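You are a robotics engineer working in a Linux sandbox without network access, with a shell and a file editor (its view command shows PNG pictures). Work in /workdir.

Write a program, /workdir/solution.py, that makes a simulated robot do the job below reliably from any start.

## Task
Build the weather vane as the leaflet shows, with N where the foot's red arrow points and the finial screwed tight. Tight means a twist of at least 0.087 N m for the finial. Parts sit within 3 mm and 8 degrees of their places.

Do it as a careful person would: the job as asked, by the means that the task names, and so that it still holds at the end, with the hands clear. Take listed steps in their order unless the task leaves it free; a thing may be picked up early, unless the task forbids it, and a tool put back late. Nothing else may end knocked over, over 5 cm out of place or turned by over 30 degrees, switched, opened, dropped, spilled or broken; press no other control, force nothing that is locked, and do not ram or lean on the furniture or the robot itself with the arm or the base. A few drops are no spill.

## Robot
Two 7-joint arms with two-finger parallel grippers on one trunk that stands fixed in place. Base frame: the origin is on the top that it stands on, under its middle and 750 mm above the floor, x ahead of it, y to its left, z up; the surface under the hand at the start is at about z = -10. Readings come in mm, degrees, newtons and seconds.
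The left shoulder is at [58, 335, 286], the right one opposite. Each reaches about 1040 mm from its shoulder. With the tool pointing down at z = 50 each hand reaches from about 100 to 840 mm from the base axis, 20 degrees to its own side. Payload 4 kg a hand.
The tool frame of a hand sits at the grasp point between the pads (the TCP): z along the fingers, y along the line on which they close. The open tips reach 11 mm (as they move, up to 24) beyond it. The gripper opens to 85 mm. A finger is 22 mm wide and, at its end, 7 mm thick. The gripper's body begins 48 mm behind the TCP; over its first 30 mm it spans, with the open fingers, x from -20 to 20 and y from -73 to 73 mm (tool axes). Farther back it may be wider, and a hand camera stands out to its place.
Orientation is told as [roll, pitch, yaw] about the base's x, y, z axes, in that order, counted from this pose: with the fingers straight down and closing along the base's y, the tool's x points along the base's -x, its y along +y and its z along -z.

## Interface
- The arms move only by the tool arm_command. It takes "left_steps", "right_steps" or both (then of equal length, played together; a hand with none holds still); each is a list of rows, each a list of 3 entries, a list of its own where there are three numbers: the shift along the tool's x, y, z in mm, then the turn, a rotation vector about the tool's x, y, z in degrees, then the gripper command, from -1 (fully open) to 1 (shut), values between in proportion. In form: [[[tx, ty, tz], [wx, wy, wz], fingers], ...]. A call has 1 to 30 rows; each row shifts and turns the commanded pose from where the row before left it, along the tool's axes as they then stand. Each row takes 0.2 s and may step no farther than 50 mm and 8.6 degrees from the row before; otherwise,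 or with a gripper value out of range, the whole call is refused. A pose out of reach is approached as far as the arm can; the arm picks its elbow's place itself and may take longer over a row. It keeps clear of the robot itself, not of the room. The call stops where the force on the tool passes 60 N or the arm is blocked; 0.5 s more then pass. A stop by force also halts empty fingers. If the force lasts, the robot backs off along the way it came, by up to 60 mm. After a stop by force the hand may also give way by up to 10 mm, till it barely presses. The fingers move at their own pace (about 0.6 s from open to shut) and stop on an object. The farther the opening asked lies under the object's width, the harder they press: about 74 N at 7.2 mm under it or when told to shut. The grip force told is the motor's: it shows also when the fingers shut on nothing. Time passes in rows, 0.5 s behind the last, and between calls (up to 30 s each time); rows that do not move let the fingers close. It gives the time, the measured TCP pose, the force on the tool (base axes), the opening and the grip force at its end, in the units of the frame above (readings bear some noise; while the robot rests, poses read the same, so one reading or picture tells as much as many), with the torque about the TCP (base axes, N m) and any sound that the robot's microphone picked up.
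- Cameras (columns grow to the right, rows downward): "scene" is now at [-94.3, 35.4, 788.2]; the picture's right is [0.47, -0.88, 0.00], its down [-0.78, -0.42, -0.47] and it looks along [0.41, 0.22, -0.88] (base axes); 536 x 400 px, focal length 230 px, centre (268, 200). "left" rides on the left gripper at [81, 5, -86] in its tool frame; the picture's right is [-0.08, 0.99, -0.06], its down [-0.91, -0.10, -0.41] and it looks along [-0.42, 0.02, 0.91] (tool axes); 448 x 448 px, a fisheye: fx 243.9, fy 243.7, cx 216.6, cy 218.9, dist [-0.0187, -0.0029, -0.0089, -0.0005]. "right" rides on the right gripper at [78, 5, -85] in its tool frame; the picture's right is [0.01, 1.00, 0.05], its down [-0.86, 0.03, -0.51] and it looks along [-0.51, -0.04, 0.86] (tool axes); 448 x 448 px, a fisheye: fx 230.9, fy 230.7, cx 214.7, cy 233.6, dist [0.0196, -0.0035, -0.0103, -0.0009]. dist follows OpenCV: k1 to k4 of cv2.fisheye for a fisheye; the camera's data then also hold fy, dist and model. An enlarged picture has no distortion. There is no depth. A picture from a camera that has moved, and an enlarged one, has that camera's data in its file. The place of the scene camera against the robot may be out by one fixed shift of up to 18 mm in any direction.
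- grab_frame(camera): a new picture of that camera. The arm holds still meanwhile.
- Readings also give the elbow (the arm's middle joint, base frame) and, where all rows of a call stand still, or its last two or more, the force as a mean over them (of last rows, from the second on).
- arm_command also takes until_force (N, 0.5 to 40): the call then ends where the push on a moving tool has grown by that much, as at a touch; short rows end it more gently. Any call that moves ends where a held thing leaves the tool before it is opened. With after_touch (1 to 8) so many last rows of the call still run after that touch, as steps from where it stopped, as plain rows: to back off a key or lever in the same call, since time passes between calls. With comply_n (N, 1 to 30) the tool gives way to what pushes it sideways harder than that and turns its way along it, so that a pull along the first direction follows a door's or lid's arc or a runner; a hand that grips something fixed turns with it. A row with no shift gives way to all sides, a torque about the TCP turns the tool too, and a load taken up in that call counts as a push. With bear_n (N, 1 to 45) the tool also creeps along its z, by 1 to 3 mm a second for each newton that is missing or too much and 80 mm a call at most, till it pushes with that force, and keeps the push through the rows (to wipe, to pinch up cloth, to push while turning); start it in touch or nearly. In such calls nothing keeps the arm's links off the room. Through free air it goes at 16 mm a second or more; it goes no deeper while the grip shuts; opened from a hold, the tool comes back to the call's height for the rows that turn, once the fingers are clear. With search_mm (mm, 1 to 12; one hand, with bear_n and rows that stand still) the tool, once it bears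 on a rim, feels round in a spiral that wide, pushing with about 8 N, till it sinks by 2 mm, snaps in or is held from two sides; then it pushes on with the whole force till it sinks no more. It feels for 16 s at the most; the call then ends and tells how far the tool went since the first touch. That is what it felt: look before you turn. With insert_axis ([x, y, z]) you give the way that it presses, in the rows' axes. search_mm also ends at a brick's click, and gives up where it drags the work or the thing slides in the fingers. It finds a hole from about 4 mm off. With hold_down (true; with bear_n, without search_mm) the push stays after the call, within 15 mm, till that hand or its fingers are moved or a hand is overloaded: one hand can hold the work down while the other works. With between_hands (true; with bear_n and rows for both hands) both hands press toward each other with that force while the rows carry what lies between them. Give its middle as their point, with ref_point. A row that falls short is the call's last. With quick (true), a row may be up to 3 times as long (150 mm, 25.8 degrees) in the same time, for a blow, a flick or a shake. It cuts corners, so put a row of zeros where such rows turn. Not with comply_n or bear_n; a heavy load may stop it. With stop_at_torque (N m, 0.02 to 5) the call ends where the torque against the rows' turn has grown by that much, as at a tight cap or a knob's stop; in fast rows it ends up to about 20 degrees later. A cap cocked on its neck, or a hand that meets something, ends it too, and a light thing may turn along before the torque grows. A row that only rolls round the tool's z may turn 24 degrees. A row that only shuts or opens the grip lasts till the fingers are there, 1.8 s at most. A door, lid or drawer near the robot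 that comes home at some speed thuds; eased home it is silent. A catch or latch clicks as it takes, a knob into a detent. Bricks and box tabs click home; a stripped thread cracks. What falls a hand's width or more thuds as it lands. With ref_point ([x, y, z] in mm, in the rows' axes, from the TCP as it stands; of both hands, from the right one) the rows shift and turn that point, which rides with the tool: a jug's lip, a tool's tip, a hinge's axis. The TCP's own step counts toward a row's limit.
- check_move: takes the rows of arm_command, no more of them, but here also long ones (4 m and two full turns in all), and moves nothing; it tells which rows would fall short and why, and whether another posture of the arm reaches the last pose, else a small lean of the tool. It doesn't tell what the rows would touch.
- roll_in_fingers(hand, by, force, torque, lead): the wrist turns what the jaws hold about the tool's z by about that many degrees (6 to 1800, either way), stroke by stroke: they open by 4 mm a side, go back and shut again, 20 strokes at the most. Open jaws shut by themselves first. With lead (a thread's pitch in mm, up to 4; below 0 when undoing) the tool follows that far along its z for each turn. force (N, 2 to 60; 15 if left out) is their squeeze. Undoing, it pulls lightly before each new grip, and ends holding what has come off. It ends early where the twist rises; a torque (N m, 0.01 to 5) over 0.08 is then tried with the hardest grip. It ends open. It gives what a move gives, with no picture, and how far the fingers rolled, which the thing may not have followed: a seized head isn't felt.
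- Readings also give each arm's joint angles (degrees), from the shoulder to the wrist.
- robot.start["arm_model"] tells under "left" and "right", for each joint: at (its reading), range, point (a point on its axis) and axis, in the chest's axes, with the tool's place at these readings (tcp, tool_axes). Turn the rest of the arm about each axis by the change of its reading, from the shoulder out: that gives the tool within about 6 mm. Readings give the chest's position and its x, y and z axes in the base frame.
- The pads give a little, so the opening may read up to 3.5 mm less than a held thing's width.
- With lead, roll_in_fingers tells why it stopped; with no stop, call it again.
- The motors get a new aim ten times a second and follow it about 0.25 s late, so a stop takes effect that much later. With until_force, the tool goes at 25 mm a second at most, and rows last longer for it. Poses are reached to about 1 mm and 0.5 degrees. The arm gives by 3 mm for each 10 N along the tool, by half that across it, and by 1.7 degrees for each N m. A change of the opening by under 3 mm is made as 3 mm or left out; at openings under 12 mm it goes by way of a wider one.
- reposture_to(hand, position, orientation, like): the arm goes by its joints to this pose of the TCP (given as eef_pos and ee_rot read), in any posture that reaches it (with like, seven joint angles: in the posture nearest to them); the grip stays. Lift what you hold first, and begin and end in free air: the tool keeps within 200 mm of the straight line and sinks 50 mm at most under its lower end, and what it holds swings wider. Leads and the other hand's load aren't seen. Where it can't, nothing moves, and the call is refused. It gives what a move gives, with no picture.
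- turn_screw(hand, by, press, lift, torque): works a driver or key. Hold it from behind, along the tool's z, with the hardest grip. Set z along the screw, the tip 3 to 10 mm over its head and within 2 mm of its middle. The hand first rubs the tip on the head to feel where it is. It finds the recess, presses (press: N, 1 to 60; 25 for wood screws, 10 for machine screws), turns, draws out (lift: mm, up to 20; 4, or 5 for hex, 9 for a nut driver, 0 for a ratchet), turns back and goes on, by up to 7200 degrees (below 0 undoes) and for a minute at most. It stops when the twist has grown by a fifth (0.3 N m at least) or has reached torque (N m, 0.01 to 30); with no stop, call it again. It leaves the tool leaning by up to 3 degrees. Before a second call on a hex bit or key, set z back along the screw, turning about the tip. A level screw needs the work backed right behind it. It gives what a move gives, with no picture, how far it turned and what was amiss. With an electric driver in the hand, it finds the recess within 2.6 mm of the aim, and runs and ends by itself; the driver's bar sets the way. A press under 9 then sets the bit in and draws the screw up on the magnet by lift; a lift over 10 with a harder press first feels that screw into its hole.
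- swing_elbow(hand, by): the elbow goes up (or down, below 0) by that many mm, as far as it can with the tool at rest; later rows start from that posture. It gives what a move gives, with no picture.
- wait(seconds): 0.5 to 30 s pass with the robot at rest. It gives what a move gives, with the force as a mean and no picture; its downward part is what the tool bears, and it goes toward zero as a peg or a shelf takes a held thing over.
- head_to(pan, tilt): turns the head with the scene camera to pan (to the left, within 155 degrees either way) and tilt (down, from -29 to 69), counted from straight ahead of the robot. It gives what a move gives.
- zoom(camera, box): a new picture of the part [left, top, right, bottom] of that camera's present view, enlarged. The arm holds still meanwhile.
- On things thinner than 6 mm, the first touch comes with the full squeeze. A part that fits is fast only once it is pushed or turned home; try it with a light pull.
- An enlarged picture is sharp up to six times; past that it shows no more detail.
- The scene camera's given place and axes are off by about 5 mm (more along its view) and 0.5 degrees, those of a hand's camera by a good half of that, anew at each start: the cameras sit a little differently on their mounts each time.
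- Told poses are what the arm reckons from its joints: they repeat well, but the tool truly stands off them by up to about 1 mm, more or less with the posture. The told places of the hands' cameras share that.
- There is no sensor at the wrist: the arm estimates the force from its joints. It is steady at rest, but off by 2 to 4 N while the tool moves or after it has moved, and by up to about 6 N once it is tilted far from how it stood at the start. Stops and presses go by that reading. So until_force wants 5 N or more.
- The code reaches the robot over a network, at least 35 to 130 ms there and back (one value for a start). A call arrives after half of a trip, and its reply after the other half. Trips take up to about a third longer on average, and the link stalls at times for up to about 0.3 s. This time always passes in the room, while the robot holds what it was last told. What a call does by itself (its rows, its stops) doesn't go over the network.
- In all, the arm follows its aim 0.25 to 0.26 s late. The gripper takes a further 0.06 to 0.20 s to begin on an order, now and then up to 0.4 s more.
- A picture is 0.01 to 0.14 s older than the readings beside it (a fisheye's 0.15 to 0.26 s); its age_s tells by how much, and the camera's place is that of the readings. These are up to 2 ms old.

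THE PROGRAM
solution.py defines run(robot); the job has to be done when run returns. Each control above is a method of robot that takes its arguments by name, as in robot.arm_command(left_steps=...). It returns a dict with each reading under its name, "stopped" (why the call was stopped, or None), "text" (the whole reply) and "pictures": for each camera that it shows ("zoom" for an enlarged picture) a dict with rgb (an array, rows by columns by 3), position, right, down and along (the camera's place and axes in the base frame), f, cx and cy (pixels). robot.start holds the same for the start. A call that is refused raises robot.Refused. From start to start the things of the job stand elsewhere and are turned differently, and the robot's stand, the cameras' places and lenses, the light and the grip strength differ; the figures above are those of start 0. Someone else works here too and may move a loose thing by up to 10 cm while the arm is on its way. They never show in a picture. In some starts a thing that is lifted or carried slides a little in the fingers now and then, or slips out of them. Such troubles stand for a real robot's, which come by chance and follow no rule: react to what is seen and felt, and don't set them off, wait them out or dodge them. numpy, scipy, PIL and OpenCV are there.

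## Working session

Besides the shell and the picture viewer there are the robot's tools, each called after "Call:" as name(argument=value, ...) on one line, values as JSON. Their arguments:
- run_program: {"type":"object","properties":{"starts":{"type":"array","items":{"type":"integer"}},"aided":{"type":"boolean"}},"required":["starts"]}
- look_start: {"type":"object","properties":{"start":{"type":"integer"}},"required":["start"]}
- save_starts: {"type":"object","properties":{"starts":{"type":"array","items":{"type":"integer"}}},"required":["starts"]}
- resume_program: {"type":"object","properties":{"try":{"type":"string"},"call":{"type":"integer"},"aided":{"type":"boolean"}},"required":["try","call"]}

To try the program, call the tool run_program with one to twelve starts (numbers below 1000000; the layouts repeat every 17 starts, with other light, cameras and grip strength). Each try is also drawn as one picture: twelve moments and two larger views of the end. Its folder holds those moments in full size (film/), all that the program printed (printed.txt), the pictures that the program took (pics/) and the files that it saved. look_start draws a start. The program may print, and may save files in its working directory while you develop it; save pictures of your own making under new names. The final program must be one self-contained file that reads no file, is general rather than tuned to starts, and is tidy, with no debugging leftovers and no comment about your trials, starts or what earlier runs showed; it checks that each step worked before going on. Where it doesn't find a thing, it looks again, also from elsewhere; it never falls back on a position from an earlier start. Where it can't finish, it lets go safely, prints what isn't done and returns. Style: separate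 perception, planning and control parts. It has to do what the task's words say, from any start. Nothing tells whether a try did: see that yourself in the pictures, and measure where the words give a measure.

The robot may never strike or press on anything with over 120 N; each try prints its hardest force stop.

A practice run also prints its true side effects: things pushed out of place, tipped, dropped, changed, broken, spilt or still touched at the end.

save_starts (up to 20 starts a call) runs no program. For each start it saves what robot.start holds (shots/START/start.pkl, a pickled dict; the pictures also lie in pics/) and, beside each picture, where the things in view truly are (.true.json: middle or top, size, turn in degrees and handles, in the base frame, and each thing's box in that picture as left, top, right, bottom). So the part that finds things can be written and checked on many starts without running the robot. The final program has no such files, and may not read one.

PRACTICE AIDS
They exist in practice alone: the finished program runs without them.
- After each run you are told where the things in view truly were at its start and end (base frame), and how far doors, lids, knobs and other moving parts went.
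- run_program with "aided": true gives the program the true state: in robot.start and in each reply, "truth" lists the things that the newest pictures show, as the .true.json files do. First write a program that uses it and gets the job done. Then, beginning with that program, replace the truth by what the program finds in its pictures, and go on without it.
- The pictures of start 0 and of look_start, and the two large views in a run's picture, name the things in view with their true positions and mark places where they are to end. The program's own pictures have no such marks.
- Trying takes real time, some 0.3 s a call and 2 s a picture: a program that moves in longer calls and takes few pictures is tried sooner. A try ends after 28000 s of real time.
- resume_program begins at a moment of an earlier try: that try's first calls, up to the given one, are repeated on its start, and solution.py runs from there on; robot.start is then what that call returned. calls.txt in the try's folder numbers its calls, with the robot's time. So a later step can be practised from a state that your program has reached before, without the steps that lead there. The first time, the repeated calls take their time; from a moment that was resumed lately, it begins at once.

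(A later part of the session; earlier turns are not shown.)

```bash
cd /workdir && cat src/c1_fit.py src/c2_find.py
```

```text
# =============================================================================
# Perception
# =============================================================================

SURE, PLAIN, LIKELY = 0.78, 0.69, 0.63   # shares of a body's edges that a picture must show in place


class Picture:
    """A picture with its camera.

    `correction` is the camera's true pose in its told one; `covers` are (shape, pose) close before it.
    """

    def __init__(self, data, correction=np.eye(4), covers=()):
        self.rgb = np.asarray(data["rgb"], np.float32)
        self.size = np.array(self.rgb.shape[1::-1])
        self.told = shift(data["position"])
        self.told[:3, :3] = Rotation.from_matrix(
            np.column_stack([data["right"], data["down"], data["along"]])).as_matrix()
        self.pose, self.covers = self.told @ correction, list(covers)
        self.eye = self.pose[:3, 3]
        self.focal = np.array([data["f"], data.get("fy", data["f"])])
        self.centre = np.array([data["cx"], data["cy"]]) - 0.5
        self.distortion = np.append(1, data["dist"])[::-1] if data.get("model") == "fisheye" else None
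        self.blurred = {}

    def project(self, points, pose=np.eye(4)):
        local = placed(inverse(self.pose) @ pose, points)
        if self.distortion is None:
            return local[..., :2] / np.maximum(local[..., 2:], 1) * self.focal + self.centre
        angle = np.arctan2(length(local[..., :2]), local[..., 2])[..., None]
        bent = angle * np.polyval(self.distortion, np.minimum(angle, 1.2) ** 2)
        return unit(local[..., :2]) * bent * self.focal + self.centre

    def shows(self, points, covers=()):
        """Which of the points lie in the picture, with no cover before them."""
        pixels, rays = self.project(points), unit(points - self.eye)
        shown = ((pixels > 4) & (pixels < self.size - 5)).all(1) & (rays @ self.pose[:3, 2] > 0.55)
        for shape, pose in self.covers + list(covers):
            near = shown & (length(np.cross(placed(pose, shape.middle[None]) - self.eye, rays)) < shape.radius)
            if near.any():
                shown[near] = ~shape.hides(placed(inverse(pose), points[near]), placed(inverse(pose), self.eye[None])[0])
        return shown

    def sample(self, pixels, blur):
        blur = round(blur, 1)
        if blur not in self.blurred:
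            self.blurred[blur] = cv2.GaussianBlur(self.rgb, (0, 0), blur)
        return cv2.remap(self.blurred[blur], pixels.astype(np.float32), None, cv2.INTER_CUBIC,
                         borderMode=cv2.BORDER_REPLICATE).clip(0, 255)

    def grain(self, point):
        """The size of a pixel at that point."""
        return max((point - self.eye) @ self.pose[:3, 2], 20) / self.focal[0]


Match = namedtuple("Match", "points pixels normals offsets strength outline grain share_shown")
# One body in one picture. `pose_of` gives its pose from the unknowns; `covers` are (shape, pose) before it.
Sight = namedtuple("Sight", "picture shape pose_of covers", defaults=[()])


def match_edges(picture, shape, pose, covers, search):
    """Finds the picture's edge next to each point on the body's edges, within `search` mm."""
    eye = picture.eye[None]
    grain = picture.grain(placed(pose, shape.middle[None])[0])
    points, directions, outline = shape.edges(placed(inverse(pose), eye)[0], max(4 * grain, 0.8))
    pixels = picture.project(points, pose)
    keep = picture.shows(placed(pose, points), covers)
    points, pixels, outline = points[keep], pixels[keep], outline[keep]
    if not len(points):
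        return Match(points, pixels, pixels, np.zeros(0), np.zeros(0), outline, grain, 0.0)
    along = unit(picture.project(points + 0.1 * directions[keep], pose) - pixels)
    normals = along[:, ::-1] * [1, -1]
    stride = max(search / grain, 4) / 10
    steps = np.arange(-12, 13)
    across = pixels[:, None] + (steps * stride)[:, None] * normals[:, None]
    colours = sum(picture.sample(across + side * along[:, None], max(0.7, 0.6 * stride)) for side in (-2, 0, 2)) / 3
    slope = length(colours[:, 2:] - colours[:, :-2]) / min(2 * stride, 2.5)
    before, at, after = slope[:, :-2], slope[:, 1:-1], slope[:, 2:]
    shading = 1.5 * np.percentile(slope, 25, axis=1, keepdims=True)
    contrast = np.maximum(at - np.maximum(shading, 0.8), 0) / (colours[:, 2:-2].mean(2) + 40)
    strength = np.where((at >= before) & (at > after), contrast / (contrast + 0.05), 0)
    best = np.arange(len(points)), np.argmax(strength * np.exp(-(steps[2:-2] / 11) ** 2), 1)
    peak = np.clip((after - before)[best] / (2 * (2 * at - after - before)[best] + 1e-6), -1, 1)
    return Match(points, pixels, normals, (best[1] - 10 + peak) * stride, strength[best], outline, grain, keep.mean())


def support(matches, tolerance=0.4):
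    """The share of the bodies' edges that the pictures show in place; outlines count most."""
    found = sum(((np.abs(m.offsets) < max(1.2, tolerance / m.grain)) * np.minimum(1, m.strength / 0.35))
                @ np.where(m.outline, 1, 0.3) for m in matches)
    return found / (sum(np.where(m.outline, 1, 0.3).sum() for m in matches) + 5)


def fit(sights, spread, searches=(3, 2, 1.2, 0.8), start=None):
    """The unknowns that lay the bodies' edges on those in the pictures, and the last matches.

    `spread` tells how far from zero each unknown is likely to be.
    """
    spread = np.asarray(spread, float)
    values = np.zeros(len(spread)) if start is None else np.array(start, float)
    free = np.flatnonzero(spread)
    for search in searches:
        misses, rates, weights, widths = [], [], [], []
        for picture, shape, pose_of, covers in sights:
            match = match_edges(picture, shape, pose_of(values), covers, search)
            moved = picture.project(match.points, np.array([pose_of(values + 0.01 * e) for e in np.eye(len(spread))[free]]))
            rates.append(((moved - match.pixels) * match.normals).sum(2).T * match.grain / 0.01)
            misses.append(match.offsets * match.grain)
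            weights.append(match.strength * np.where(match.outline, 1, 0.5) / (0.5 + 2 * match.grain) ** 2)
            widths.append(np.full(len(match.points), max(search / 3, match.grain)))
        misses, rates, weights, widths = map(np.concatenate, (misses, rates, weights, widths))
        step = np.zeros(len(free))
        for leniency in (4, 2, 1, 1, 1):
            trust = weights / (1 + ((misses - rates @ step) / (leniency * widths)) ** 2) ** 2
            step = np.linalg.solve(rates.T * trust @ rates + np.diag(spread[free] ** -2),
                                   rates.T * trust @ misses - values[free] / spread[free] ** 2)
        values[free] += step
    return values, [match_edges(s.picture, s.shape, s.pose_of(values), s.covers, searches[-1]) for s in sights]


Finding = namedtuple("Finding", "name pose support match")


def refit(picture, scene, name, pose, spread, searches=(3, 2, 1.2, 0.8), covers=()):
    """Lays a body on the picture. `spread` is for its shifts, its turns about its middle and its seeming size in percent."""
    pivot = shift(scene.middle(name, pose))
    from_pivot = inverse(pivot) @ pose

    def pose_of(values):
        return pivot @ nudged(np.eye(4), values) @ np.diag([1 + 0.03 * np.tanh(values[6] / 3)] * 3 + [1]) @ from_pivot

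    values, matches = fit([Sight(picture, scene.shapes[name], pose_of, scene.covers(name) + list(covers))], spread, searches)
    return Finding(name, pose_of(np.append(values[:6], 0)), support(matches), matches[0])


def calibrate(views, foot, camera_spread):
    """Measures the foot and the cameras together, from views of it given as (camera, picture).

    Returns the foot's pose, the kit's scale, each camera's correction and each view's support.
    The unknowns are the foot's place, heading and scale, six for each camera and a small shift for each view.
    """
    cameras = sorted({camera for camera, _ in views})

    def foot_pose(values):
        return shift(values[:3]) @ foot @ turn(Z, values[3])

    def correction(values, camera):
        return nudged(np.eye(4), values[5 + 6 * cameras.index(camera):])

    def sight(index, camera, picture):
        def pose_of(values):
            true_camera = shift(values[::-1][3 * index:][:3]) @ picture.told @ correction(values, camera)
            return picture.pose @ inverse(true_camera) @ foot_pose(values) @ np.diag([1 + values[4] / 100] * 3 + [1])
        return Sight(picture, SHAPES["foot"], pose_of)

    spread = np.concatenate([(30, 30, 3, 5, 4), np.tile((1, 1, 1, 0.1, 0.1, 0.1), len(cameras)) * camera_spread,
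                             np.full(3 * len(views), 0.1 * camera_spread)])
    values, matches = fit([sight(i, *view) for i, view in enumerate(views)], spread, (14, 11, 8, 6, 4, 3, 2, 1.5, 1, 0.8))
    OFFS[:]=[values[::-1][:3*len(views)].reshape(-1,3)]  #DBG
    return (foot_pose(values), 1 + values[4] / 100, {camera: correction(values, camera) for camera in cameras},
            [support([match], 0.6) for match in matches])
OFFS=[]  #DBG


def table_grid(centre, reach, cell):
    """Points on the table round a centre, as rows along y and columns along x."""
    ticks = np.arange(-round(reach / cell), round(reach / cell) + 1) * cell
    return centre + ticks[None, :, None] * X + ticks[:, None, None] * Y


def flattened(points, eye, height):
    """Where the rays from the eye through the points come down to this height."""
    return eye + (points - eye) * ((eye[2] - height) / np.maximum(eye[2] - points[..., 2:], 10))


# Places on the leaflet's page, from the middle of its lower edge, that are printed and that are blank.
INK = [(x, 269) for x in range(-175, 15, 26)] + [
    (-152, 192), (-77, 213), (0, 215), (77, 207), (153, 195), (-153, 113), (-76, 130), (-80, 100), (5, 120),
    (80, 105), (153, 112), (153, 138), (-154, 42), (-178, 25), (-38, 25), (-38, 48), (-45, 68), (114, 32), (114, 52)]
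BLANK = [(x, 271) for x in range(55, 190, 32)] + [
    (-176, 225), (-127, 235), (-38, 222), (32, 215), (113, 225), (115, 182), (47, 140), (115, 140), (-172, 58),
    (-115, 48), (-92, 25), (-92, 68), (15, 25), (15, 65), (55, 22), (55, 60), (170, 22), (170, 68)]


def locate_leaflet(picture, table, eye, doubt):
    """The leaflet as a picture taken from this eye shows it, or None."""
    points = placed(turn(X, -PAGE_LEAN), np.array([(x, 0, z) for x, z in INK + BLANK]))
    pattern = np.repeat([-1 / len(INK), 1 / len(BLANK)], [len(INK), len(BLANK)])
    grey = np.log(picture.rgb.mean(2) + 20)
    fine, coarse = (cv2.GaussianBlur(grey, (0, 0), blur / picture.grain(500 * X)) for blur in (6, 30))
    relief = np.clip(fine - coarse, -0.25, 0.15)
    best = np.array([[500, 0, -90, 1.05]])
    for stride, counts in ((14, (20, 45, 11, 2)), (5, (2, 2, 2, 2)), (1.5, (2, 2, 2, 2))):
        steps = np.array(list(itertools.product(*[range(-n, n + 1) for n in counts]))) * [1, 1, 0.43, 0.003] * stride
        trials = (best[:, None] + steps).reshape(-1, 4)
        likeness = []
        for batch in np.array_split(trials, len(trials) // 10000 + 1):
            poses = shift(batch[:, :3] * [1, 1, 0] + table * Z + picture.eye - eye) @ turn(Z, batch[:, 2])
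            pixels = picture.project(points * batch[:, 3, None, None], poses)
            light = cv2.remap(relief, pixels.astype(np.float32), None, cv2.INTER_LINEAR)
            likeness.append(light @ pattern / (2 * light.std(1) + 0.05))
        likeness = np.concatenate(likeness)
        best = trials[np.argsort(-likeness)[:100]]
    x, y, yaw, size = best[0]
    return Leaflet(shift((x, y, table)) @ turn(Z, yaw), size, doubt) if likeness.max() > 0.66 else None


def redness(picture, grid):
    colours = np.log(picture.sample(picture.project(grid), 3 / picture.grain(grid.mean((0, 1)))) + 25)
    return 2 * (colours[..., 0] - colours[..., 1]) - np.abs(colours[..., 1] - colours[..., 2])


def red_spots(picture, scene, count=6):
    """The reddest spots of the table, where the foot's arrow may be."""
    grid = table_grid(np.array([350, 0, scene.table]), 600, 4)[:, 70:-50]
    red = redness(picture, grid)
    red -= cv2.GaussianBlur(red, (0, 0), 8)
    peaks = red == cv2.dilate(red, np.ones((25, 25)))
    return grid[peaks][np.argsort(-red[peaks])[:count]]


def unexplained_spots(picture, scene, solids):
    """The (place, radius) of each patch that stands out from the table and belongs to none of the solids."""
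    cell = 3
    grid = table_grid(picture.eye * [1, 1, 0] + scene.table * Z, 600, cell)
    colours = picture.sample(picture.project(grid), 0.8)
    table = cv2.medianBlur(colours.astype(np.uint8), 41)
    odd = np.abs(np.log((colours + 15) / (table + 15.0))).max(2) > 0.2
    sharp = cv2.morphologyEx(np.log(colours + 15), cv2.MORPH_GRADIENT, np.ones((3, 3))).max(2) > 0.3
    odd &= (cv2.dilate(sharp.astype(np.uint8), np.ones((5, 5))) > 0) & scene.on_table(grid)
    odd[odd] = picture.shows(grid[odd])
    odd[odd] = ~obstructed(picture.eye, grid[odd], solids, 6)
    count, labels = cv2.connectedComponents(cv2.dilate(odd.astype(np.uint8), np.ones((3, 3))))
    patches = sorted((grid[odd & (labels == label)] for label in range(1, count)), key=len, reverse=True)
    spots = [((patch.min(0) + patch.max(0)) / 2, length(np.ptp(patch, axis=0)) / 2) for patch in patches if len(patch) > 15]
    return [(place, radius) for place, radius in spots if radius < 190]


def hiding_spots(picture, scene, name):
    """(place, radius) of the spots where a lost part would not stand out: on the foot's plate and along the leaflet."""
    on_plate = placed(scene.poses["foot"], np.concatenate(fourfold(np.array([(45, 0, 0), (45, 45, 0)]))))
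    by_page = placed(scene.leaflet.pose, np.arange(-200, 201, 50)[:, None] * X - 8 * Y)
    places = np.concatenate([on_plate, by_page])
    gaps = length((places - scene.last_seen[name][:3, 3])[:, :2])
    places = places[picture.shows(places) & (gaps < 300)]
    return [(place, scene.shapes[name].radius + 15) for place in places]


def edge_maps(picture, grid, cell):
    """For eight directions: how plainly an edge of that direction runs by each point of the grid."""
    blur = max(0.7, 0.5 * cell / picture.grain(grid.mean((0, 1))))
    dy, dx = np.gradient(np.log(picture.sample(picture.project(grid), blur) + 30), axis=(0, 1))
    maps = []
    for cos, sin in turn(Z, np.arange(8) * 22.5)[:, :2, 0].astype(np.float32):
        contrast = np.maximum(length(dy * cos - dx * sin) - 1.5 * length(dx * cos + dy * sin) - 0.015, 0)
        maps.append(cv2.GaussianBlur(cv2.dilate(contrast / (contrast + 0.06), np.ones((3, 3))), (0, 0), 0.8))
    return np.array(maps)


def rough_matches(picture, scene, spot, ways, slack):
    """Slides each (name, resting turn) over the table round the spot, in all headings.

    Returns (name, pose) of the best few.
    """
    cell, reach = 1.5, 150
    maps = edge_maps(picture, table_grid(spot, reach * cell, cell), cell)
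    found = []
    for name, rest in ways:
        shape, upright = scene.shapes[name], abs(rest[2, 2]) > 0.99
        free = int((slack + 0.3 * shape.radius) / cell)
        windows = np.lib.stride_tricks.sliding_window_view(maps, (2 * free + 1,) * 2, (1, 2))
        period = 360 if not upright else 1 if name in ROUND else 360 / len(symmetries(name))
        scored = []
        for yaw in np.arange(0, period, 400 / shape.radius):
            pose = scene.resting(name, turn(Z, yaw) @ rest, spot)
            pose = scene.resting(name, turn(Z, yaw) @ rest, flattened(spot, picture.eye, scene.middle(name, pose)[2]))
            points, directions, outline = shape.edges(placed(inverse(pose), picture.eye[None])[0], 2 + shape.radius / 30)
            flat, ahead = (flattened(placed(pose, p), picture.eye, scene.table) for p in (points, points + directions))
            bins = np.round(np.arctan2(*(ahead - flat).T[1::-1]) * 8 / np.pi).astype(int) % 8
            column, row = (np.round((flat - spot).T[:2] / cell).astype(int) + reach - free)
            inside = (np.minimum(row, column) >= 0) & (np.maximum(row, column) < windows.shape[1])
            weights = np.where(outline, 1, 0.3)[inside].astype(np.float32)
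            likeness = np.tensordot(weights, windows[bins[inside], row[inside], column[inside]], 1) / (weights.sum() + 3)
            slide = (np.array(np.unravel_index(likeness.argmax(), likeness.shape))[::-1] - free) * cell
            moved = flattened(spot + np.append(slide, 0), picture.eye, scene.middle(name, pose)[2])
            scored.append((likeness.max(), name, scene.resting(name, turn(Z, yaw) @ rest, moved)))
        peaks = [s for i, s in enumerate(scored) if s[0] >= max(scored[i - 1][0], scored[(i + 1) % len(scored)][0])]
        found += sorted(peaks, key=lambda s: -s[0])[:3]
    return [s[1:] for s in sorted(found, key=lambda s: -s[0])[:14]]


def warmth(picture, shape, pose):
    """How much more yellow or red than the table a body looks."""
    inner = np.concatenate([0.7 * piece + 0.3 * piece.mean(0) for piece in shape.pieces])
    tints = [np.median(np.log((colours[..., 0] + 10) / (colours[..., 2] + 10)))
             for colours in (picture.sample(picture.project(inner, pose)[None], 1.0), picture.rgb[::8, ::8])]
    return tints[0] - tints[1]


def resting_spread(name, pose, room=4.0):
    """How far a part at rest may be off a pose."""
    upright = abs(pose[2, 2]) > 0.99
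    tilt = 0 if upright else 8 if name == "copper ball" else 1
    return room, room, 0, tilt, tilt, 2 * room * (name not in ROUND or not upright), 1


def merit(finding):
    """Of two findings at one place, the one that explains more edges has more of this."""
    return (finding.support - 0.6) * np.sqrt(len(finding.match.points))


def identify(picture, scene, spot, names, slack=20):
    """The best few findings among these parts at rest near the spot. A lost part may also lie propped on something."""
    def flat(name, pose):
        return refit(picture, scene, name, pose, resting_spread(name, pose), (4, 3, 2, 1.2, 0.8))

    def propped(name, pose):
        middle = scene.middle(name, pose)
        pose = shift(flattened(middle, picture.eye, middle[2] + PLATE / 2) - middle) @ pose
        return refit(picture, scene, name, pose, (4, 4, 3, 8, 8, 8, 0), (6, 5, 4, 3, 3, 2, 1.2, 0.8))

    def is_plausible(finding):
        tint = warmth(picture, scene.shapes[finding.name], finding.pose)
        return finding.support > 0.55 and finding.match.share_shown > 0.5 and (tint < 0.3 if finding.name in GREY else tint > 0.05)

    findings, lost = [], [name for name in names if scene.is_lost(name)]
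    for fitted, parts, choice in ((flat, names, slice(1)), (flat, names, slice(1, None)), (propped, lost, slice(None))):
        ways = [(name, rest) for name in parts for rest in resting_turns(name)[choice]]
        findings += filter(is_plausible, (fitted(*guess) for guess in rough_matches(picture, scene, spot, ways, slack)))
        best = max(findings, key=merit, default=None)
        if best and best.name in LETTERS and fitted is flat:
            findings += filter(is_plausible, (flat(name, best.pose @ turn(Z, yaw)) for name in LETTERS for yaw in (0, 180)))
        findings.sort(key=merit, reverse=True)
        if findings and findings[0].support > SURE and findings[0].name not in lost:
            break
    return findings[:6]


def triangulate(pictures, scene, guess):
    """Lays a body on two pictures from different sides, whose cameras may be a little off."""
    name, pivot = guess.name, shift(scene.middle(guess.name, guess.pose))

    def pose_of(values, side=0):
        return shift(side * values[6:]) @ pivot @ nudged(np.eye(4), values) @ inverse(pivot) @ guess.pose

    sights = [Sight(picture, scene.shapes[name], partial(pose_of, side=side), scene.covers(name))
              for picture, side in zip(pictures, (1, -1))]
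    values, _ = fit(sights, np.repeat((5, 8, 0), 3), (8, 6, 4, 3))
    values, matches = fit(sights, np.repeat((5, 8, 0.2), 3), start=values)
    return Finding(name, pose_of(values), support(matches), matches[0])


def cross_check(pictures, scene, guesses):
    """The best finding that both pictures bear out, starting from these guesses, or None."""
    findings = (triangulate(pictures, scene, guess) for guess in guesses)
    return max((f for f in findings if f.support > LIKELY and scene.height(f.name, f.pose) > -4), key=merit, default=None)


def find_again(picture, scene, name, pose):
    """Finds a part that rests about at this pose. Fits start all round it, for one edge may be taken for the next."""
    starts = [pose] + list(shift(turn(Z, np.arange(0, 360, 60))[:, :3, 0] * 3) @ pose)
    searches = [(6, 4, 3, 2, 1.2, 0.8)] + [(2, 2, 1.2, 0.8)] * 6
    return max((refit(picture, scene, name, start, resting_spread(name, pose), search)
                for start, search in zip(starts, searches)), key=lambda finding: finding.support)


def is_legible(picture, finding):
    """Whether the finding is no letter, or one whose face is seen."""
    return finding.name not in LETTERS or abs(unit(picture.eye - finding.pose[:3, 3]) @ finding.pose[:3, 1]) > 0.4


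def is_beyond_doubt(picture, scene, finding):
    usual = abs(lean(finding.pose) - lean(resting_turns(finding.name)[0])) < 10 and not scene.is_lost(finding.name)
    return finding.support > SURE and usual and is_legible(picture, finding) and finding.name not in scene.mounted


def find_foot(picture, scene, spot):
    """The pose and the seeming scale of the foot near the spot, or None."""
    for _, pose in rough_matches(picture, scene, spot, [("plate", np.eye(4))], 35):
        quarters = pose @ symmetries("plate")
        red = redness(picture, placed(quarters, (ARROW + ARROW.mean(0)) / 2)).mean(1)
        if red.max() - np.median(red) > 0.3:
            pose, scale, _, supports = calibrate([("any", picture)], quarters[red.argmax()], 0)
            if supports[0] > 0.55:
                return pose, scale
    return None


def measure_hold(picture, scene, name, tool, hold, squash):
    """Finds a held part. It may have slid down, pivoted or spun between the pads, which squash it by so many percent.

    The seeming size is left free, for it tells the distance poorly.
    """
    def fitted(slide, pivoting):
        pose, pivot = raised(tool @ hold, -slide), tool.copy()
        pivot[:3, 3] = scene.middle(name, pose)

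        def pose_of(values):
            sizes = 1 + (values[6] * (X + Y + Z) - values[7] * Y) / 100
            turned = pivot @ nudged(np.eye(4), np.r_[0, 0, 0, values[2:5]]) @ np.diag([*sizes, 1])
            return shift((*values[:2], 0)) @ turned @ inverse(pivot) @ pose @ turn(Z, values[5])

        spread = 0.7, 0.7, 0.2, pivoting, 0.2, 3 * (name == "fish vane"), 1.5, squash
        values, matches = fit([Sight(picture, scene.shapes[name], pose_of, scene.covers(name))],
                              spread, (4, 3, 2, 1.2, 0.8), (0,) * 7 + (squash,))
        oddness = 0.02 * (slide > 0) + slide / 500 + pivoting / 75 + length(values[:2]) / 30 + abs(values[6]) / 100
        finding = Finding(name, pose_of(np.append(values[:6], (0, 0))), support(matches), matches[0])
        return finding.support - oddness, finding

    trials = itertools.starmap(fitted, itertools.product((0, 3, 6, 9, 12), (0.3, 3)))
    return max(trials, key=lambda trial: trial[0])[1]


def find_on_carrier(picture, scene, name, rise):
    """Finds a part at its place, or caught on its way down there from the height `rise`."""
    shape, goal = scene.shapes[name], scene.goal(name)
    yaws = {"fish vane": range(0, 360, 6), "compass cross": range(-42, 45, 6)}.get(name, [0])
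    poses = [raised(goal, height) @ turn(Z, yaw) for height in np.arange(-3, rise + 3, 3) for yaw in yaws]
    play = 2 if name in LETTERS else 0.5
    spread, searches = (play, play, 3, 1, 1, 4 * (name not in ROUND), 1), (2 + 2 * play, 2 + play, 3, 2, 1.2, 0.8)
    home = refit(picture, scene, name, goal, spread, searches)
    if home.support > SURE:
        return home
    poses.sort(key=lambda pose: -support([match_edges(picture, shape, pose, scene.covers(name), 3)], 3))
    return max([home] + [refit(picture, scene, name, pose, spread, searches) for pose in poses[:8]], key=merit)


def is_home(name, pose, goal):
    """Whether a part on its carrier is down at its place. Letters rock with the cross in its play."""
    step = step_between(goal, pose)
    return step[2] < (5 if name in LETTERS else 3.5) and length(step[3:]) < 6
```

```bash
cd /workdir && cat src/d1_kinematics.py src/d2_plan.py src/d3_grasp.py
```

```text
# =============================================================================
# Planning
# =============================================================================

REST = np.array([0.0, -25, 0, 42, 0, 100, 0])   # the posture of an idle arm, drawn up over its shoulder
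JOINT_MARGIN = 4.0
STRAIGHTEST_ELBOW = 14.0
ROUTE_CLEARANCE = 10.0
ARM_CLEARANCE = 12.0


@lru_cache(maxsize=None)
def hand_spheres(gap):
    """Spheres (x, y, z, radius) that cover the hand at this opening, in the tool frame."""
    tip, side = tip_reach(gap), gap / 2
    half = [(x, side + 3.5 + back / 14, tip - back, 4.5 + back / 14)
            for x in (-6.5, 0, 6.5) for back in (5, 12, 20, 29)]
    half += [(x, side + y, tip - 1, 1) for x in (-10, 10) for y in (1, 6)]
    half += [(x, side + 13, tip - 42, 12) for x in (-8, 8)]
    half += [(x, (side + 22) * (1 - t) + (44 + side * 0.4) * t, (tip - 50) * (1 - t) - (62 + side * 0.5) * t, 12)
             for x in (-5, 5) for t in (0, 0.33, 0.67, 1)]
    half += [(x, y, z, 13) for x in (-8, 8) for y, z in ((8, -60), (26, -62), (12, -82), (32, -82))]
    half += [(-46, 7, z, 14) for z in (-94, -112)] + [(-52, 12, -89, 7)]
    half += [(62, 25, -163, 28)]
    spheres = half + [(x, -y, z, r) for x, y, z, r in half]
    spheres += [(0, 0, z, 42) for z in (-122, -150)] + [(0, 0, z, 45) for z in (-185, -220, -255)]
    spheres += [(0, 0, -305, 55), (55, 3, -116, 14), (84, 5, -100, 23), (62, 0, -163, 28)]
    return np.array(spheres, float)


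class Arm:
    """One arm's kinematics. Postures are rows of seven joint angles."""

    SWIVELS = (0, 25, -25, 50, -50, 75, -75)

    def __init__(self, model, chest):
        self.limits = np.array(model["range"], float).T
        self.limits[0, 3] = STRAIGHTEST_ELBOW
        self.points = placed(chest, np.array(model["point"], float))
        self.axes = unit(np.array(model["axis"], float) @ chest[:3, :3].T)
        self.tool = shift(model["tcp"])
        self.tool[:3, :3] = Rotation.from_matrix(np.transpose(model["tool_axes"])).as_matrix()
        self.tool = chest @ self.tool
        self.points, self.axes, self.tool = (a[0] for a in self.chain(-np.array([model["at"]])))
        self.signs = np.sign(self.axes[range(7), [2, 1, 2, 1, 2, 1, 2]])
        self.shoulder = np.append(self.points[0, :2], self.points[1, 2])
        self.upper, self.fore, self.hand = np.diff(np.append(self.points[1::2, 2], self.tool[2, 3]))
        self.rest = REST
        self.shunned = []   # postures at which something has gone wrong
        foot = self.shoulder * [1, 1, 0]
        self.column = [rod(foot, self.shoulder, 48, 45), box(shift(foot), (-52, -52, -20), (52, 52, 5))]

    def chain(self, postures):
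        """Each posture's joint points, joint axes and tool pose."""
        link = np.tile(np.eye(4), (len(postures), 1, 1))
        points, axes = [], []
        for point, axis, angle in zip(self.points, self.axes, postures.T):
            points.append(link[:, :3, :3] @ point + link[:, :3, 3])
            axes.append(link[:, :3, :3] @ axis)
            joint = turn(axis, angle)
            joint[:, :3, 3] = point - joint[:, :3, :3] @ point
            link = link @ joint
        return np.stack(points, 1), np.stack(axes, 1), link @ self.tool

    def margin(self, postures):
        """The angle left to the nearest joint stop."""
        return np.minimum(postures - self.limits[0], self.limits[1] - postures).min(-1)

    def follow(self, postures, tools, rounds=4):
        """The postures that reach the tool poses by the least change, and their misses."""
        weights = np.array([1, 1, 1, 5, 5, 5.0])
        for _ in range(rounds):
            points, axes, now = self.chain(postures)
            miss = step_between(now, tools) * weights
            rates = np.concatenate([np.radians(np.cross(axes, now[:, None, :3, 3] - points)), axes], 2) * weights
            gram = np.swapaxes(rates, 1, 2) @ rates + 0.01 * np.eye(6)
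            postures = postures + np.clip(rates @ np.linalg.solve(gram, miss[..., None]), -20, 20)[..., 0]
        return postures, length(miss)

    def solve(self, tools, swivel):
        """Postures for tool poses with the elbow swivelled from its top place, for both wrist flips.

        The few mm by which the joints' axes miss one another are left out. NaN is out of reach.
        """
        span = tools[:, :3, 3] - self.hand * tools[:, :3, 2] - self.shoulder
        distance, along = length(span), unit(span)
        cosine = (distance ** 2 - self.upper ** 2 - self.fore ** 2) / (2 * self.upper * self.fore)
        bend = np.arccos(np.where(np.abs(cosine) < 1, cosine, np.nan))
        rise = np.arctan2(self.fore * np.sin(bend), self.upper + self.fore * np.cos(bend))[:, None]
        up = unit(Z - along * along[:, 2:])
        out = np.cos(np.radians(swivel)) * up + np.sin(np.radians(swivel)) * np.cross(along, up)
        upper, hinge = np.cos(rise) * along + np.sin(rise) * out, np.cross(out, along)
        upper_axes = np.stack([np.cross(hinge, upper), hinge, upper], 2)
        fore_axes = upper_axes @ turn(Y, np.degrees(bend))[:, :3, :3]

        def both_zyz(r):
            angles = np.degrees(np.stack([np.arctan2(r[:, 1, 2], r[:, 0, 2]), np.arccos(np.clip(r[:, 2, 2], -1, 1)),
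                                          np.arctan2(r[:, 2, 1], -r[:, 2, 0])], 1))
            return angles, (angles * [1, -1, 1] + [360, 180, 360]) % 360 - 180

        plain, flipped = both_zyz(upper_axes)
        shoulder = np.where(np.abs(plain[:, 2:]) < 110, plain, flipped)
        wrists = both_zyz(np.swapaxes(fore_axes, 1, 2) @ tools[:, :3, :3] @ self.tool[:3, :3].T)
        return [np.column_stack([shoulder, np.degrees(bend), wrist]) * self.signs for wrist in wrists]

    def solids(self, posture):
        """The arm as an obstacle for the other one."""
        points, _, tool = (a[0] for a in self.chain(posture[None]))
        return self.column + [rod(points[1], points[3], 62, 50), rod(points[3], points[5], 55, 45),
                              box(tool, (-60, -75, -350), (105, 75, 25), 30)]

    def link_clearance(self, postures, solids):
        """How far the upper arm and forearm keep from the solids, and the hand from the upper arm."""
        points, _, tool = self.chain(postures)
        share = np.linspace(0.15, 1, 7)[:, None]
        upper, fore = (points[:, [a]] * (1 - share) + points[:, [b]] * share for a, b in ((1, 3), (3, 5)))
        hand = placed(tool, np.array([[0, 0, -20], [0, 35, -70], [0, -35, -70], [65, 0, -105], [45, 0, -165.0]]))
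        inner = length(hand[:, :, None] - upper[:, None]).min((1, 2)) - 92
        return np.minimum(inner, clearance(np.concatenate([upper, fore], 1), np.repeat([58, 50], 7), solids))

    def reach(self, tools, solids, near, ways=None, stiffness=1.0):
        """The best posture for each tool pose and what it costs (infinite: there is none).

        `stiffness` weighs the change from the posture `near`.
        With `ways`, the tool also has to go straight along these, and the postures are those at their ends.
        """
        best, costs = np.zeros((len(tools), 7)), np.full(len(tools), np.inf)
        for swivel in self.SWIVELS:
            todo = np.flatnonzero(costs > abs(swivel) / 25 + 0.5)
            for postures in self.solve(tools[todo], swivel):
                left, cost = todo, np.zeros(len(todo))
                for share in (0,) if ways is None else (0, 0.5, 1):
                    if share and len(left):
                        postures, misses = self.follow(postures, shift(share * ways[left]) @ tools[left])
                        cost[misses > 3] = np.inf
                    margin = self.margin(postures)
                    strain = (abs(swivel) / 25 + np.maximum(20 - margin, 0) / 8 + np.maximum(np.abs(postures[:, 0]) - 105, 0) / 12
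                              + stiffness * np.abs(postures - near).max(1) / 200
                              + 4 * sum(np.abs(postures - shunned).max(1) < 35 for shunned in self.shunned))
                    good = (margin > JOINT_MARGIN) & (np.maximum(cost, strain) < costs[left])
                    room = self.link_clearance(postures[good], solids)
                    cost[good] = np.maximum(cost[good], strain[good] + (40 - room) / 10)
                    good[good] = (room > ARM_CLEARANCE) & (cost[good] < costs[left[good]])
                    left, cost, postures = left[good], cost[good], postures[good]
                best[left], costs[left] = postures, cost
        return best, costs

    def room(self, postures, spheres, solids, floor):
        """For each posture: how far the tool's spheres and the links keep from the solids, and the spheres from the floor."""
        centres = placed(self.chain(postures)[2], spheres[:, :3])
        return np.column_stack([clearance(centres, spheres[:, 3], solids + self.column),
                                self.link_clearance(postures, solids),
                                (centres[..., 2] - spheres[:, 3]).min(1) - floor])

    def route(self, start, end, spheres, solids, floor, corridor):
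        """Postures that lead clear of everything from start to end with the tool in the corridor, or None.

        Trees of free legs are grown from both ends till they meet; then corners are cut.
        """
        ends, chance = np.array([start, end]), np.random.default_rng(0)
        tight = self.room(ends, spheres, solids, floor) - 2
        places = self.chain(ends)[2][:, :3, 3]

        def furthest(a, b):
            """The posture up to which the leg from a to b is free: b itself, if all of it is."""
            leg = np.linspace(a, b, int(np.abs(b - a).max() / 1.5) + 2)
            away = np.abs(leg[:, None] - ends).max(2, keepdims=True)
            needed = np.minimum(tight + away / 5, ROUTE_CLEARANCE + np.minimum(away / 8, 10)).min(1)
            blocked = (self.room(leg, spheres, solids, floor) < needed).any(1)
            blocked |= distance(self.chain(leg)[2][:, :3, 3], corridor) > 0
            return leg[int(0.7 * blocked.argmax())] if blocked.any() else b

        def grow(tree, aim):
            branch = min(tree, key=lambda each: length(each[-1] - aim))
            tree.append(branch + [furthest(branch[-1], aim)])
            return tree[-1]

        def some_posture(spread):
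            """A posture somewhere between the ends, with the tool roughly over the straight line."""
            share = np.clip(chance.uniform(-0.3, 1.3), 0, 1)
            posture = [1 - share, share] @ ends + chance.normal(0, spread, (1, 7))
            tool = self.chain(posture)[2]
            tool[0, :3, 3] = [1 - share, share] @ places + chance.normal(0, 3 * spread, 3) + chance.uniform(0, 250) * Z
            low, high = self.limits + [[JOINT_MARGIN], [-JOINT_MARGIN]]
            return np.clip(self.follow(posture, tool, 6)[0][0], low, high)

        trees, aim = ([[start]], [[end]]), end
        for attempt in range(500):
            first = grow(trees[attempt % 2], aim)
            second = grow(trees[1 - attempt % 2], first[-1])
            if second[-1] is first[-1]:
                break
            aim = some_posture(min(attempt / 2, 70) * chance.random())
        else:
            return None
        way = (first + second[-2::-1])[::(-1) ** attempt]
        for _ in range(4):
            ahead = [stop for a, b in zip(way, way[1:]) for stop in np.linspace(a, b, 4)[1:]]
            way = way[:1]
            while ahead:
                last = next((i for i in range(len(ahead))[::-1] if furthest(way[0], ahead[i]) is ahead[i]), 0)
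                way, ahead = [ahead[last]] + way, ahead[last + 1:]
        return way[1:]


LOOSE_HEIGHT = 65.0   # no loose part stands taller than this


def transit_floor(scene):
    """The height that a travelling hand keeps above: that of whatever may stand about unseen."""
    return scene.table + (290 if scene.leaflet is None or "foot" not in scene.poses else LOOSE_HEIGHT)


def obstacles(scene, hand, *but):
    """All that a hand must keep off once the other arm is at rest."""
    return scene.solids(*but) + hand.other.arm.solids(hand.other.arm.rest)


def plan_rest(scene, hand):
    """The posture in which an idle arm waits, turned off the wall if need be."""
    postures = REST + np.outer((0, 20, -20, 40, -40), np.eye(7)[0])
    return postures[hand.arm.room(postures, hand.spheres(scene), scene.fixtures(), scene.table).min(1).argmax()]


def plan_way(scene, hand, posture):
    """The postures by which a hand gets to a posture, or None. A load is kept as low and near as can be."""
    solids = scene.solids() + hand.other.arm.solids(hand.other.posture)
    axes = scene.poses.get("foot", np.eye(4))
    ends = placed(inverse(axes), hand.arm.chain(np.array([hand.posture, posture]))[2][:, :3, 3])
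    corridors = [box(axes, ends.min(0) - leeway, ends.max(0) + leeway) for leeway in (80, 180, 2000)[0 if hand.load else 2:]]
    ways = (hand.arm.route(hand.posture, posture, hand.spheres(scene), solids, transit_floor(scene), corridor)
            for corridor in corridors)
    return next((way for way in ways if way is not None), None)


def other_bearings(bearings, direction):
    """The bearings that differ from a direction."""
    return bearings[turn(Z, bearings)[:, :2, 0] @ unit(direction[:2]) < 0.9]


def plan_views(scene, hand, target, bearings, slants, ranges, *but, aside=0):
    """(cost, posture) from which the hand's camera sees the target, the best first.

    The camera stands at one of the bearings from the target, slanted from the vertical, and looks
    past it by the angle `aside`.
    """
    choices = np.array(list(itertools.product(bearings, slants, ranges, (0, 90, -90, 180))), float)
    bearing, slant, span, roll = choices.T
    eyes = shift(target) @ turn(Z, bearing) @ turn(Y, slant) @ shift(span[:, None] * Z) @ turn(Z, roll)
    tools = eyes @ turn(X, aside) @ turn(Y, 15) @ TOOL_DOWN @ shift(-hand.camera.mount[:3, 3])
    solids, spheres = obstacles(scene, hand), hand.spheres(scene)
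    postures, costs = hand.arm.reach(tools, solids, hand.posture)
    costs += np.abs(slant - slants[0]) / 20 + np.abs(span - ranges[0]) / 100
    good = np.flatnonzero(np.isfinite(costs))
    screens = [solid for name in scene.poses if name not in but for solid in scene.solids_of(name, scene.poses[name])]
    good = good[~obstructed(eyes[good, :3, 3], target, screens + scene.fixtures() + hand.arm.column + hand.other.arm.column, 12)]
    good = good[hand.arm.room(postures[good], spheres, solids, transit_floor(scene)).min(1) > 20] if len(good) else good
    return [(costs[i], postures[i]) for i in good[np.argsort(costs[good])][:4]]


# Where a part can be pinched: the point between the pads, the line on which they close, the width there,
# how far that point lies within the pads' edges, and how much less it is liked.
Pinch = namedtuple("Pinch", "point axis width inset cost")
PINCHES = {
    "rain cone": [Pinch((0, 0, 6.5), Y, 52, 3.4, 0)],
    "short sleeve": [Pinch((0, 0, 13), Y, 26, 7, 0), Pinch((0, 0, 16), Y, 26, 5, 1), Pinch((0, 0, 11), Z, 22, 0, 4)],
    "compass cross": [Pinch((0, 0, 19.5), Y, 26, 5.5, 0), Pinch((55, 0, 6.5), Y, 11.8, 3.6, 2)],
    "copper ball": [Pinch((0, 0, 15), Y, 36, 8, 0), Pinch((0, 0, 15), Z, 30, 0, 4)],
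    "long sleeve": [Pinch((0, 0, 30), Y, 18, 9, 0), Pinch((0, 0, 28), Y, 18, 6, 0.5),
                    Pinch((0, 0, 6), Y, 18, 4, 4), Pinch((0, 0, 20), Z, 40, 0, 4)],
    "bearing ring": [Pinch((0, 0, 6.5), Y, 28, 3.6, 0), Pinch((0, 0, 5), Z, 10, 0, 4)],
    "fish vane": [Pinch((0, 0, 15), Y, 22, 8, 0), Pinch((30, 0, 13), Z, 7, 4, 2), Pinch((0, 0, 23), X, 22, 2.5, 3),
                  Pinch((55, 0, 13), Y, 8, 4, 4), Pinch((55, 0, 13), Z, 7, 4, 4)],
    "finial": [Pinch((0, 0, 8.5), Y, 28, 5, 0), Pinch((0, 0, 11), Y, 28, 2.4, 0.5)],
    **dict.fromkeys(LETTERS, [Pinch((0, 0, 41), Y, 8, 11, 0), Pinch((0, 0, 14), X, 32, 4, 2),
                              Pinch((0, 0, 14), X, 32, 1.5, 2.7), Pinch((0, 0, 8), Y, 19.8, 0, 4),
                              Pinch((9, 0, 28), Z, 56, 0, 7)]),
}
PLAY = 16.0        # the jaws open this much wider than the part
HOVER = 80.0       # a hand halts this far from a part on the table
HEADROOM = 25.0    # and holds a part this far over what it goes on
REGRASP_COST = 7.0
TIPPING = turn(Y, 63)   # a part that is upside down is turned this far and left to tip over

# The tool's pose in the part's axes, the width and cost of the pinch, and the least room that the fingers want.
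Grasp = namedtuple("Grasp", "tool width cost room", defaults=[1.2])
# A hand at a part. It comes from the posture, which holds the tool off by the vector `way`.
Stance = namedtuple("Stance", "cost hand grasp pose way posture")
Move = namedtuple("Move", "cost name take put mounts")


def part_spheres(shape, pose):
    """Spheres (x, y, z, radius) that cover a part."""
    points = np.concatenate([piece * share + piece.mean(0) * (1 - share) for piece in shape.pieces for share in (1, 0.6, 0.2)])
    cells = np.unique(np.round(points / 20), axis=0, return_inverse=True)[1].ravel()
    groups = [points[cells == cell] for cell in range(cells.max() + 1)]
    centres = np.array([(group.min(0) + group.max(0)) / 2 for group in groups])
    return np.column_stack([placed(pose, centres), [length(g - c).max() for g, c in zip(groups, centres)]])


def list_grasps(scene, name):
    """Each pinch, with the hand tilted all round and the pads on it by their middle or by a corner."""
    grasps = []
    for point, axis, width, inset, cost in PINCHES[name]:
        width *= scene.scale
        frame = shift(np.multiply(point, scene.scale)) @ turn(np.cross(Y, axis), 90)
        options = list(itertools.product(range(-180, 180, 9), (0, 180), sorted({0, 11 - inset, inset - 11})))
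        tools = np.array([frame @ turn(Z, flip) @ turn(Y, tilt) @ TOOL_DOWN @ shift((across, 0, inset - tip_reach(width)))
                          for tilt, flip, across in options])
        spheres = hand_spheres(round(width + 8))
        centres, radii = placed(tools, spheres[:, :3]), spheres[:, 3]
        free = np.maximum(clearance(centres, radii, scene.solids_of(name, np.eye(4))),
                          (scene.shapes[name].outside(centres).min(2) - radii).min(1)) > 1
        grasps += [Grasp(tool, width, cost + abs(across) / 20) for tool, (_, flip, across), ok in zip(tools, options, free)
                   if ok and not (flip and name in ROUND)]
    return grasps


def mounting_rise(scene, name):
    """How far above its place a part is free of what it goes on."""
    carrier, place = STEPS[name]
    return ((SPINDLE_TOP if carrier == "foot" else TENON_TOP) - place[2, 3]) * scene.scale


def rise_left(scene, name, pose):
    """How far a part that is caught on its carrier has to rise to be free; None if it isn't there."""
    offset = (pose - scene.goal(name))[:3, 3] if STEPS[name][0] in ["foot"] + scene.mounted else np.full(3, np.inf)
    return max(mounting_rise(scene, name) - offset[2], HOVER - HEADROOM) if length(offset[:2]) < 5 else None


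def crowding(tools, spheres, table, vane, solids, least):
    """What it costs to have a hand at each of these poses, for want of room; infinite where it has less than the least."""
    centres, radii = placed(tools, spheres[:, :3]), spheres[:, 3]
    height, fingers = centres[..., 2] - radii - table, radii < 7
    close = np.minimum(height[:, fingers].min(1), clearance(centres[:, fingers], radii[fingers], vane))
    wide = np.minimum.reduce([height[:, ~fingers].min(1), clearance(centres[:, ~fingers], radii[~fingers], vane),
                              clearance(centres, radii, solids)])
    cost = np.maximum(16 - wide, 0) ** 2 / 50 + np.maximum(7 - wide, 0) ** 2 / 4
    return np.where((close > least) & (wide > 2 * least), cost, np.inf)


def ways_out(tools, rise):
    """How tools can leave with a part, as (cost, ways): straight up; from the table also backward, or nearly level."""
    upward, backward = np.tile(Z, (len(tools), 1)), -tools[:, :3, 2]
    if rise:
        return [(0, (rise + HEADROOM) * upward)]
    return [(0, HOVER * upward), (1, HOVER * unit(backward + 0.2 * Z)),
            (5, HOVER * unit(unit(backward * (X + Y)) + 0.15 * Z))]


def plan_stances(scene, hand, name, pose, grasps, rise=None, near=None):
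    """For each grasp, the hand's best stance at a part: on the table, or on its carrier if its rise is given.

    `near` is the posture from or to which the part is carried.
    """
    near, stiffness = (hand.posture, 1) if near is None else (near, 3)
    poses = pose @ symmetries(name)
    owners = np.repeat(np.arange(len(grasps)), len(poses))
    tools = np.concatenate([poses @ grasp.tool for grasp in grasps])
    widths = np.array([grasp.width for grasp in grasps])[owners]
    gaze = np.degrees(np.arccos(tools[:, 2, :3] @ unit(hand.camera.mount[:3, 3] - 20 * Z)))
    costs = np.array([grasp.cost for grasp in grasps])[owners] + ((180 - lean(tools)) / 70) ** 2 + np.maximum(gaze - 45, 0) / 20
    costs += np.where((np.abs(tools[:, 2, 1]) > 0.35) | (tools[:, 2, 2] > 0.05), np.inf, 30 * tools[:, 2, 1] ** 2)
    if name == "finial" and rise:
        costs[(lean(tools) < 175) | (length((tools - pose)[:, :2, 3]) > 2.5)] = np.inf
    others = obstacles(scene, hand, name, "foot", *scene.mounted) + hand.arm.column
    vane, all_solids = scene.vane(name), obstacles(scene, hand, name)
    load = part_spheres(scene.shapes[name], pose)
    best = [Stance(np.inf, hand, grasp, None, None, None) for grasp in grasps]
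    for extra, ways in ways_out(tools, rise):
        total = np.where(costs + extra < np.array([s.cost for s in best])[owners], costs + extra, np.inf)
        for share, width in itertools.product((0, 1, 0.15, 0.35, 0.65), set(widths)):
            left = np.flatnonzero(np.isfinite(total) & (widths == width))
            for gap in (width + PLAY, width + 2)[:1 + (share == 0)]:
                squeeze = crowding(shift(share * ways[left]) @ tools[left], hand_spheres(round(gap)),
                                   scene.table, vane, others, grasps[0].room)
                total[left] = np.maximum(total[left], costs[left] + extra + squeeze)
            for solids in (others, [] if rise else vane[1:]):
                room = clearance(load[:, :3] + share * ways[left, None], load[:, 3], solids)
                total[left[room < min(3, clearance(load[None, :, :3], load[:, 3], solids)[0] - 1)]] = np.inf
        left = np.flatnonzero(np.isfinite(total))
        postures, effort = hand.arm.reach(tools[left], all_solids, near, ways[left], stiffness)
        for index, cost, posture in zip(left, total[left] + effort, postures):
            if cost < best[owners[index]].cost:
                best[owners[index]] = Stance(cost, hand, grasps[owners[index]], poses[index % len(poses)], ways[index], posture)
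    return best


def staging_poses(scene, hands, name):
    """Poses on free spots of the table in which a part can be put down to be taken anew."""
    spots = table_grid(scene.poses["foot"][:3, 3], 700, 20).reshape(-1, 3)
    spots = spots[scene.on_table(spots, scene.shapes[name].radius + 90)]
    tall = scene.fixtures() + scene.vane(name) + [solid for hand in hands for solid in hand.arm.column]
    room = np.min([distance(spots + 15 * Z, solid) for solid in scene.solids(name)], 0) - scene.shapes[name].radius
    air = np.min([distance(spots + 90 * Z, solid) for solid in tall], 0)
    worth = np.where(room > 20, np.minimum(room, 100) + np.minimum(air, 200) / 2, -np.inf)
    worth -= length(spots - scene.poses["foot"][:3, 3]) / 10 + np.maximum(100 - spots[:, 0], 0)
    strain = [np.maximum(np.abs(length((spots - hand.arm.shoulder)[:, :2]) - 500) - 100, 0) / 3 for hand in hands]
    chosen = {np.argmax(worth - each) for each in strain + [sum(strain)]}
    rotations = list(turn(Z, np.arange(0, 360 / len(symmetries(name)), 45)))
    before = scene.poses.get(name, scene.last_seen.get(name))
    if lean(before) > 45:
        rest = max(resting_turns(name), key=lambda each: (each @ symmetries(name))[:, 2].dot(before[2]).max())
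        rotations += list(turn(Z, np.arange(0, 360, 60)) @ rest)
    if lean(before) > 135:
        rotations += list(turn(Z, np.arange(0, 360, 30)) @ TIPPING)
    return [scene.resting(name, rotation, spots[index]) for index in chosen for rotation in rotations]


def plan_move(scene, hands, name, aside=False):
    """The next move of a part, from the table or the hand that holds it, toward its place or just aside; or None."""
    def stances(pose, rise=None, hands=hands, grasps=list_grasps(scene, name), near=None):
        return [stance for hand in hands for stance in plan_stances(scene, hand, name, pose, grasps, rise, near)]

    def cheapest(takes, puts, onward):
        take, put = min(zip(takes, puts), key=lambda pair: pair[0].cost + pair[1].cost)
        return Move(take.cost + put.cost + onward, name, take, put, onward == 0)

    holder = next((hand for hand in hands if hand.load == name), None)
    held = dict(hands=[holder], grasps=[Grasp(inverse(holder.hold), holder.width, 0, 0)], near=holder.posture) if holder else {}
    start = None if holder else (scene.poses[name], rise_left(scene, name, scene.poses[name]))
    takes = [Stance(0, holder, None, None, None, None)] if holder else stances(*start)
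    if aside:
        moves = [cheapest(takes, stances(stage, **held), REGRASP_COST) for stage in staging_poses(scene, hands, name)]
    else:
        goal = scene.goal(name), mounting_rise(scene, name)
        moves = [cheapest(takes, stances(*goal, **held), 0)]
        if moves[0].cost > min(take.cost for take in takes) + REGRASP_COST + 3:
            stages, mountings = staging_poses(scene, hands, name), stances(*goal)
            options = [stances(stage) for stage in stages]
            last_moves = [cheapest(option, mountings, REGRASP_COST).cost for option in options]
            for stage, option, last in zip(stages, options, last_moves):
                onward = min(last, *(cheapest(option, *later).cost + REGRASP_COST for later in zip(options, last_moves)))
                moves.append(cheapest(takes, stances(stage, **held) if holder else option, onward))
    move = min(moves, key=lambda each: each.cost)
    if np.isinf(move.cost):
        return None
    return move if holder else move._replace(
        take=stances(*start, [move.take.hand], [move.take.grasp], move.put.posture)[0])


def taking_cost(scene, hands, name):
    return min(stance.cost for hand in hands
               for stance in plan_stances(scene, hand, name, scene.poses[name], list_grasps(scene, name)))


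def parts_to_be_covered(scene, hands, name):
    """The loose parts that this one, at its place, would touch or make hard to take."""
    later = copy(scene)
    later.poses, later.mounted = {**scene.poses, name: scene.goal(name)}, scene.mounted + [name]
    spheres = part_spheres(scene.shapes[name], scene.goal(name))
    for part in later.loose_parts(later.middle(name), scene.shapes[name].radius + 110):
        room = clearance(spheres[None, :, :3], spheres[:, 3], scene.solids_of(part, scene.poses[part]))[0]
        if room < 2 or name not in ROUND and taking_cost(later, hands, part) > taking_cost(scene, hands, part) + 3:
            yield part


def parts_in_the_way(scene, hands, name):
    """The loose parts that keep this one from being taken or mounted."""
    neighbours = scene.loose_parts(scene.middle(name), scene.shapes[name].radius + 80)
    neighbours += scene.loose_parts(scene.goal(name)[:3, 3], 160)
    cleared = copy(scene)
    cleared.poses = dict(scene.poses)
    for part in neighbours:
        if part != name and cleared.poses.pop(part, None) is not None and plan_move(cleared, hands, name):
            yield part


def plan_step(scene, hands, name):
    """The next move for a step of the leaflet, or None. Other parts are moved aside first if need be."""
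    load = next((hand.load for hand in hands if hand.load), None)
    if load:
        return plan_move(scene, hands, load, aside=load != name) or plan_move(scene, hands, load, aside=True)
    if name not in scene.poses:
        return None
    parts = itertools.chain(parts_to_be_covered(scene, hands, name), [name], parts_in_the_way(scene, hands, name))
    return next(filter(None, (plan_move(scene, hands, part, aside=part != name) for part in parts)), None)
```

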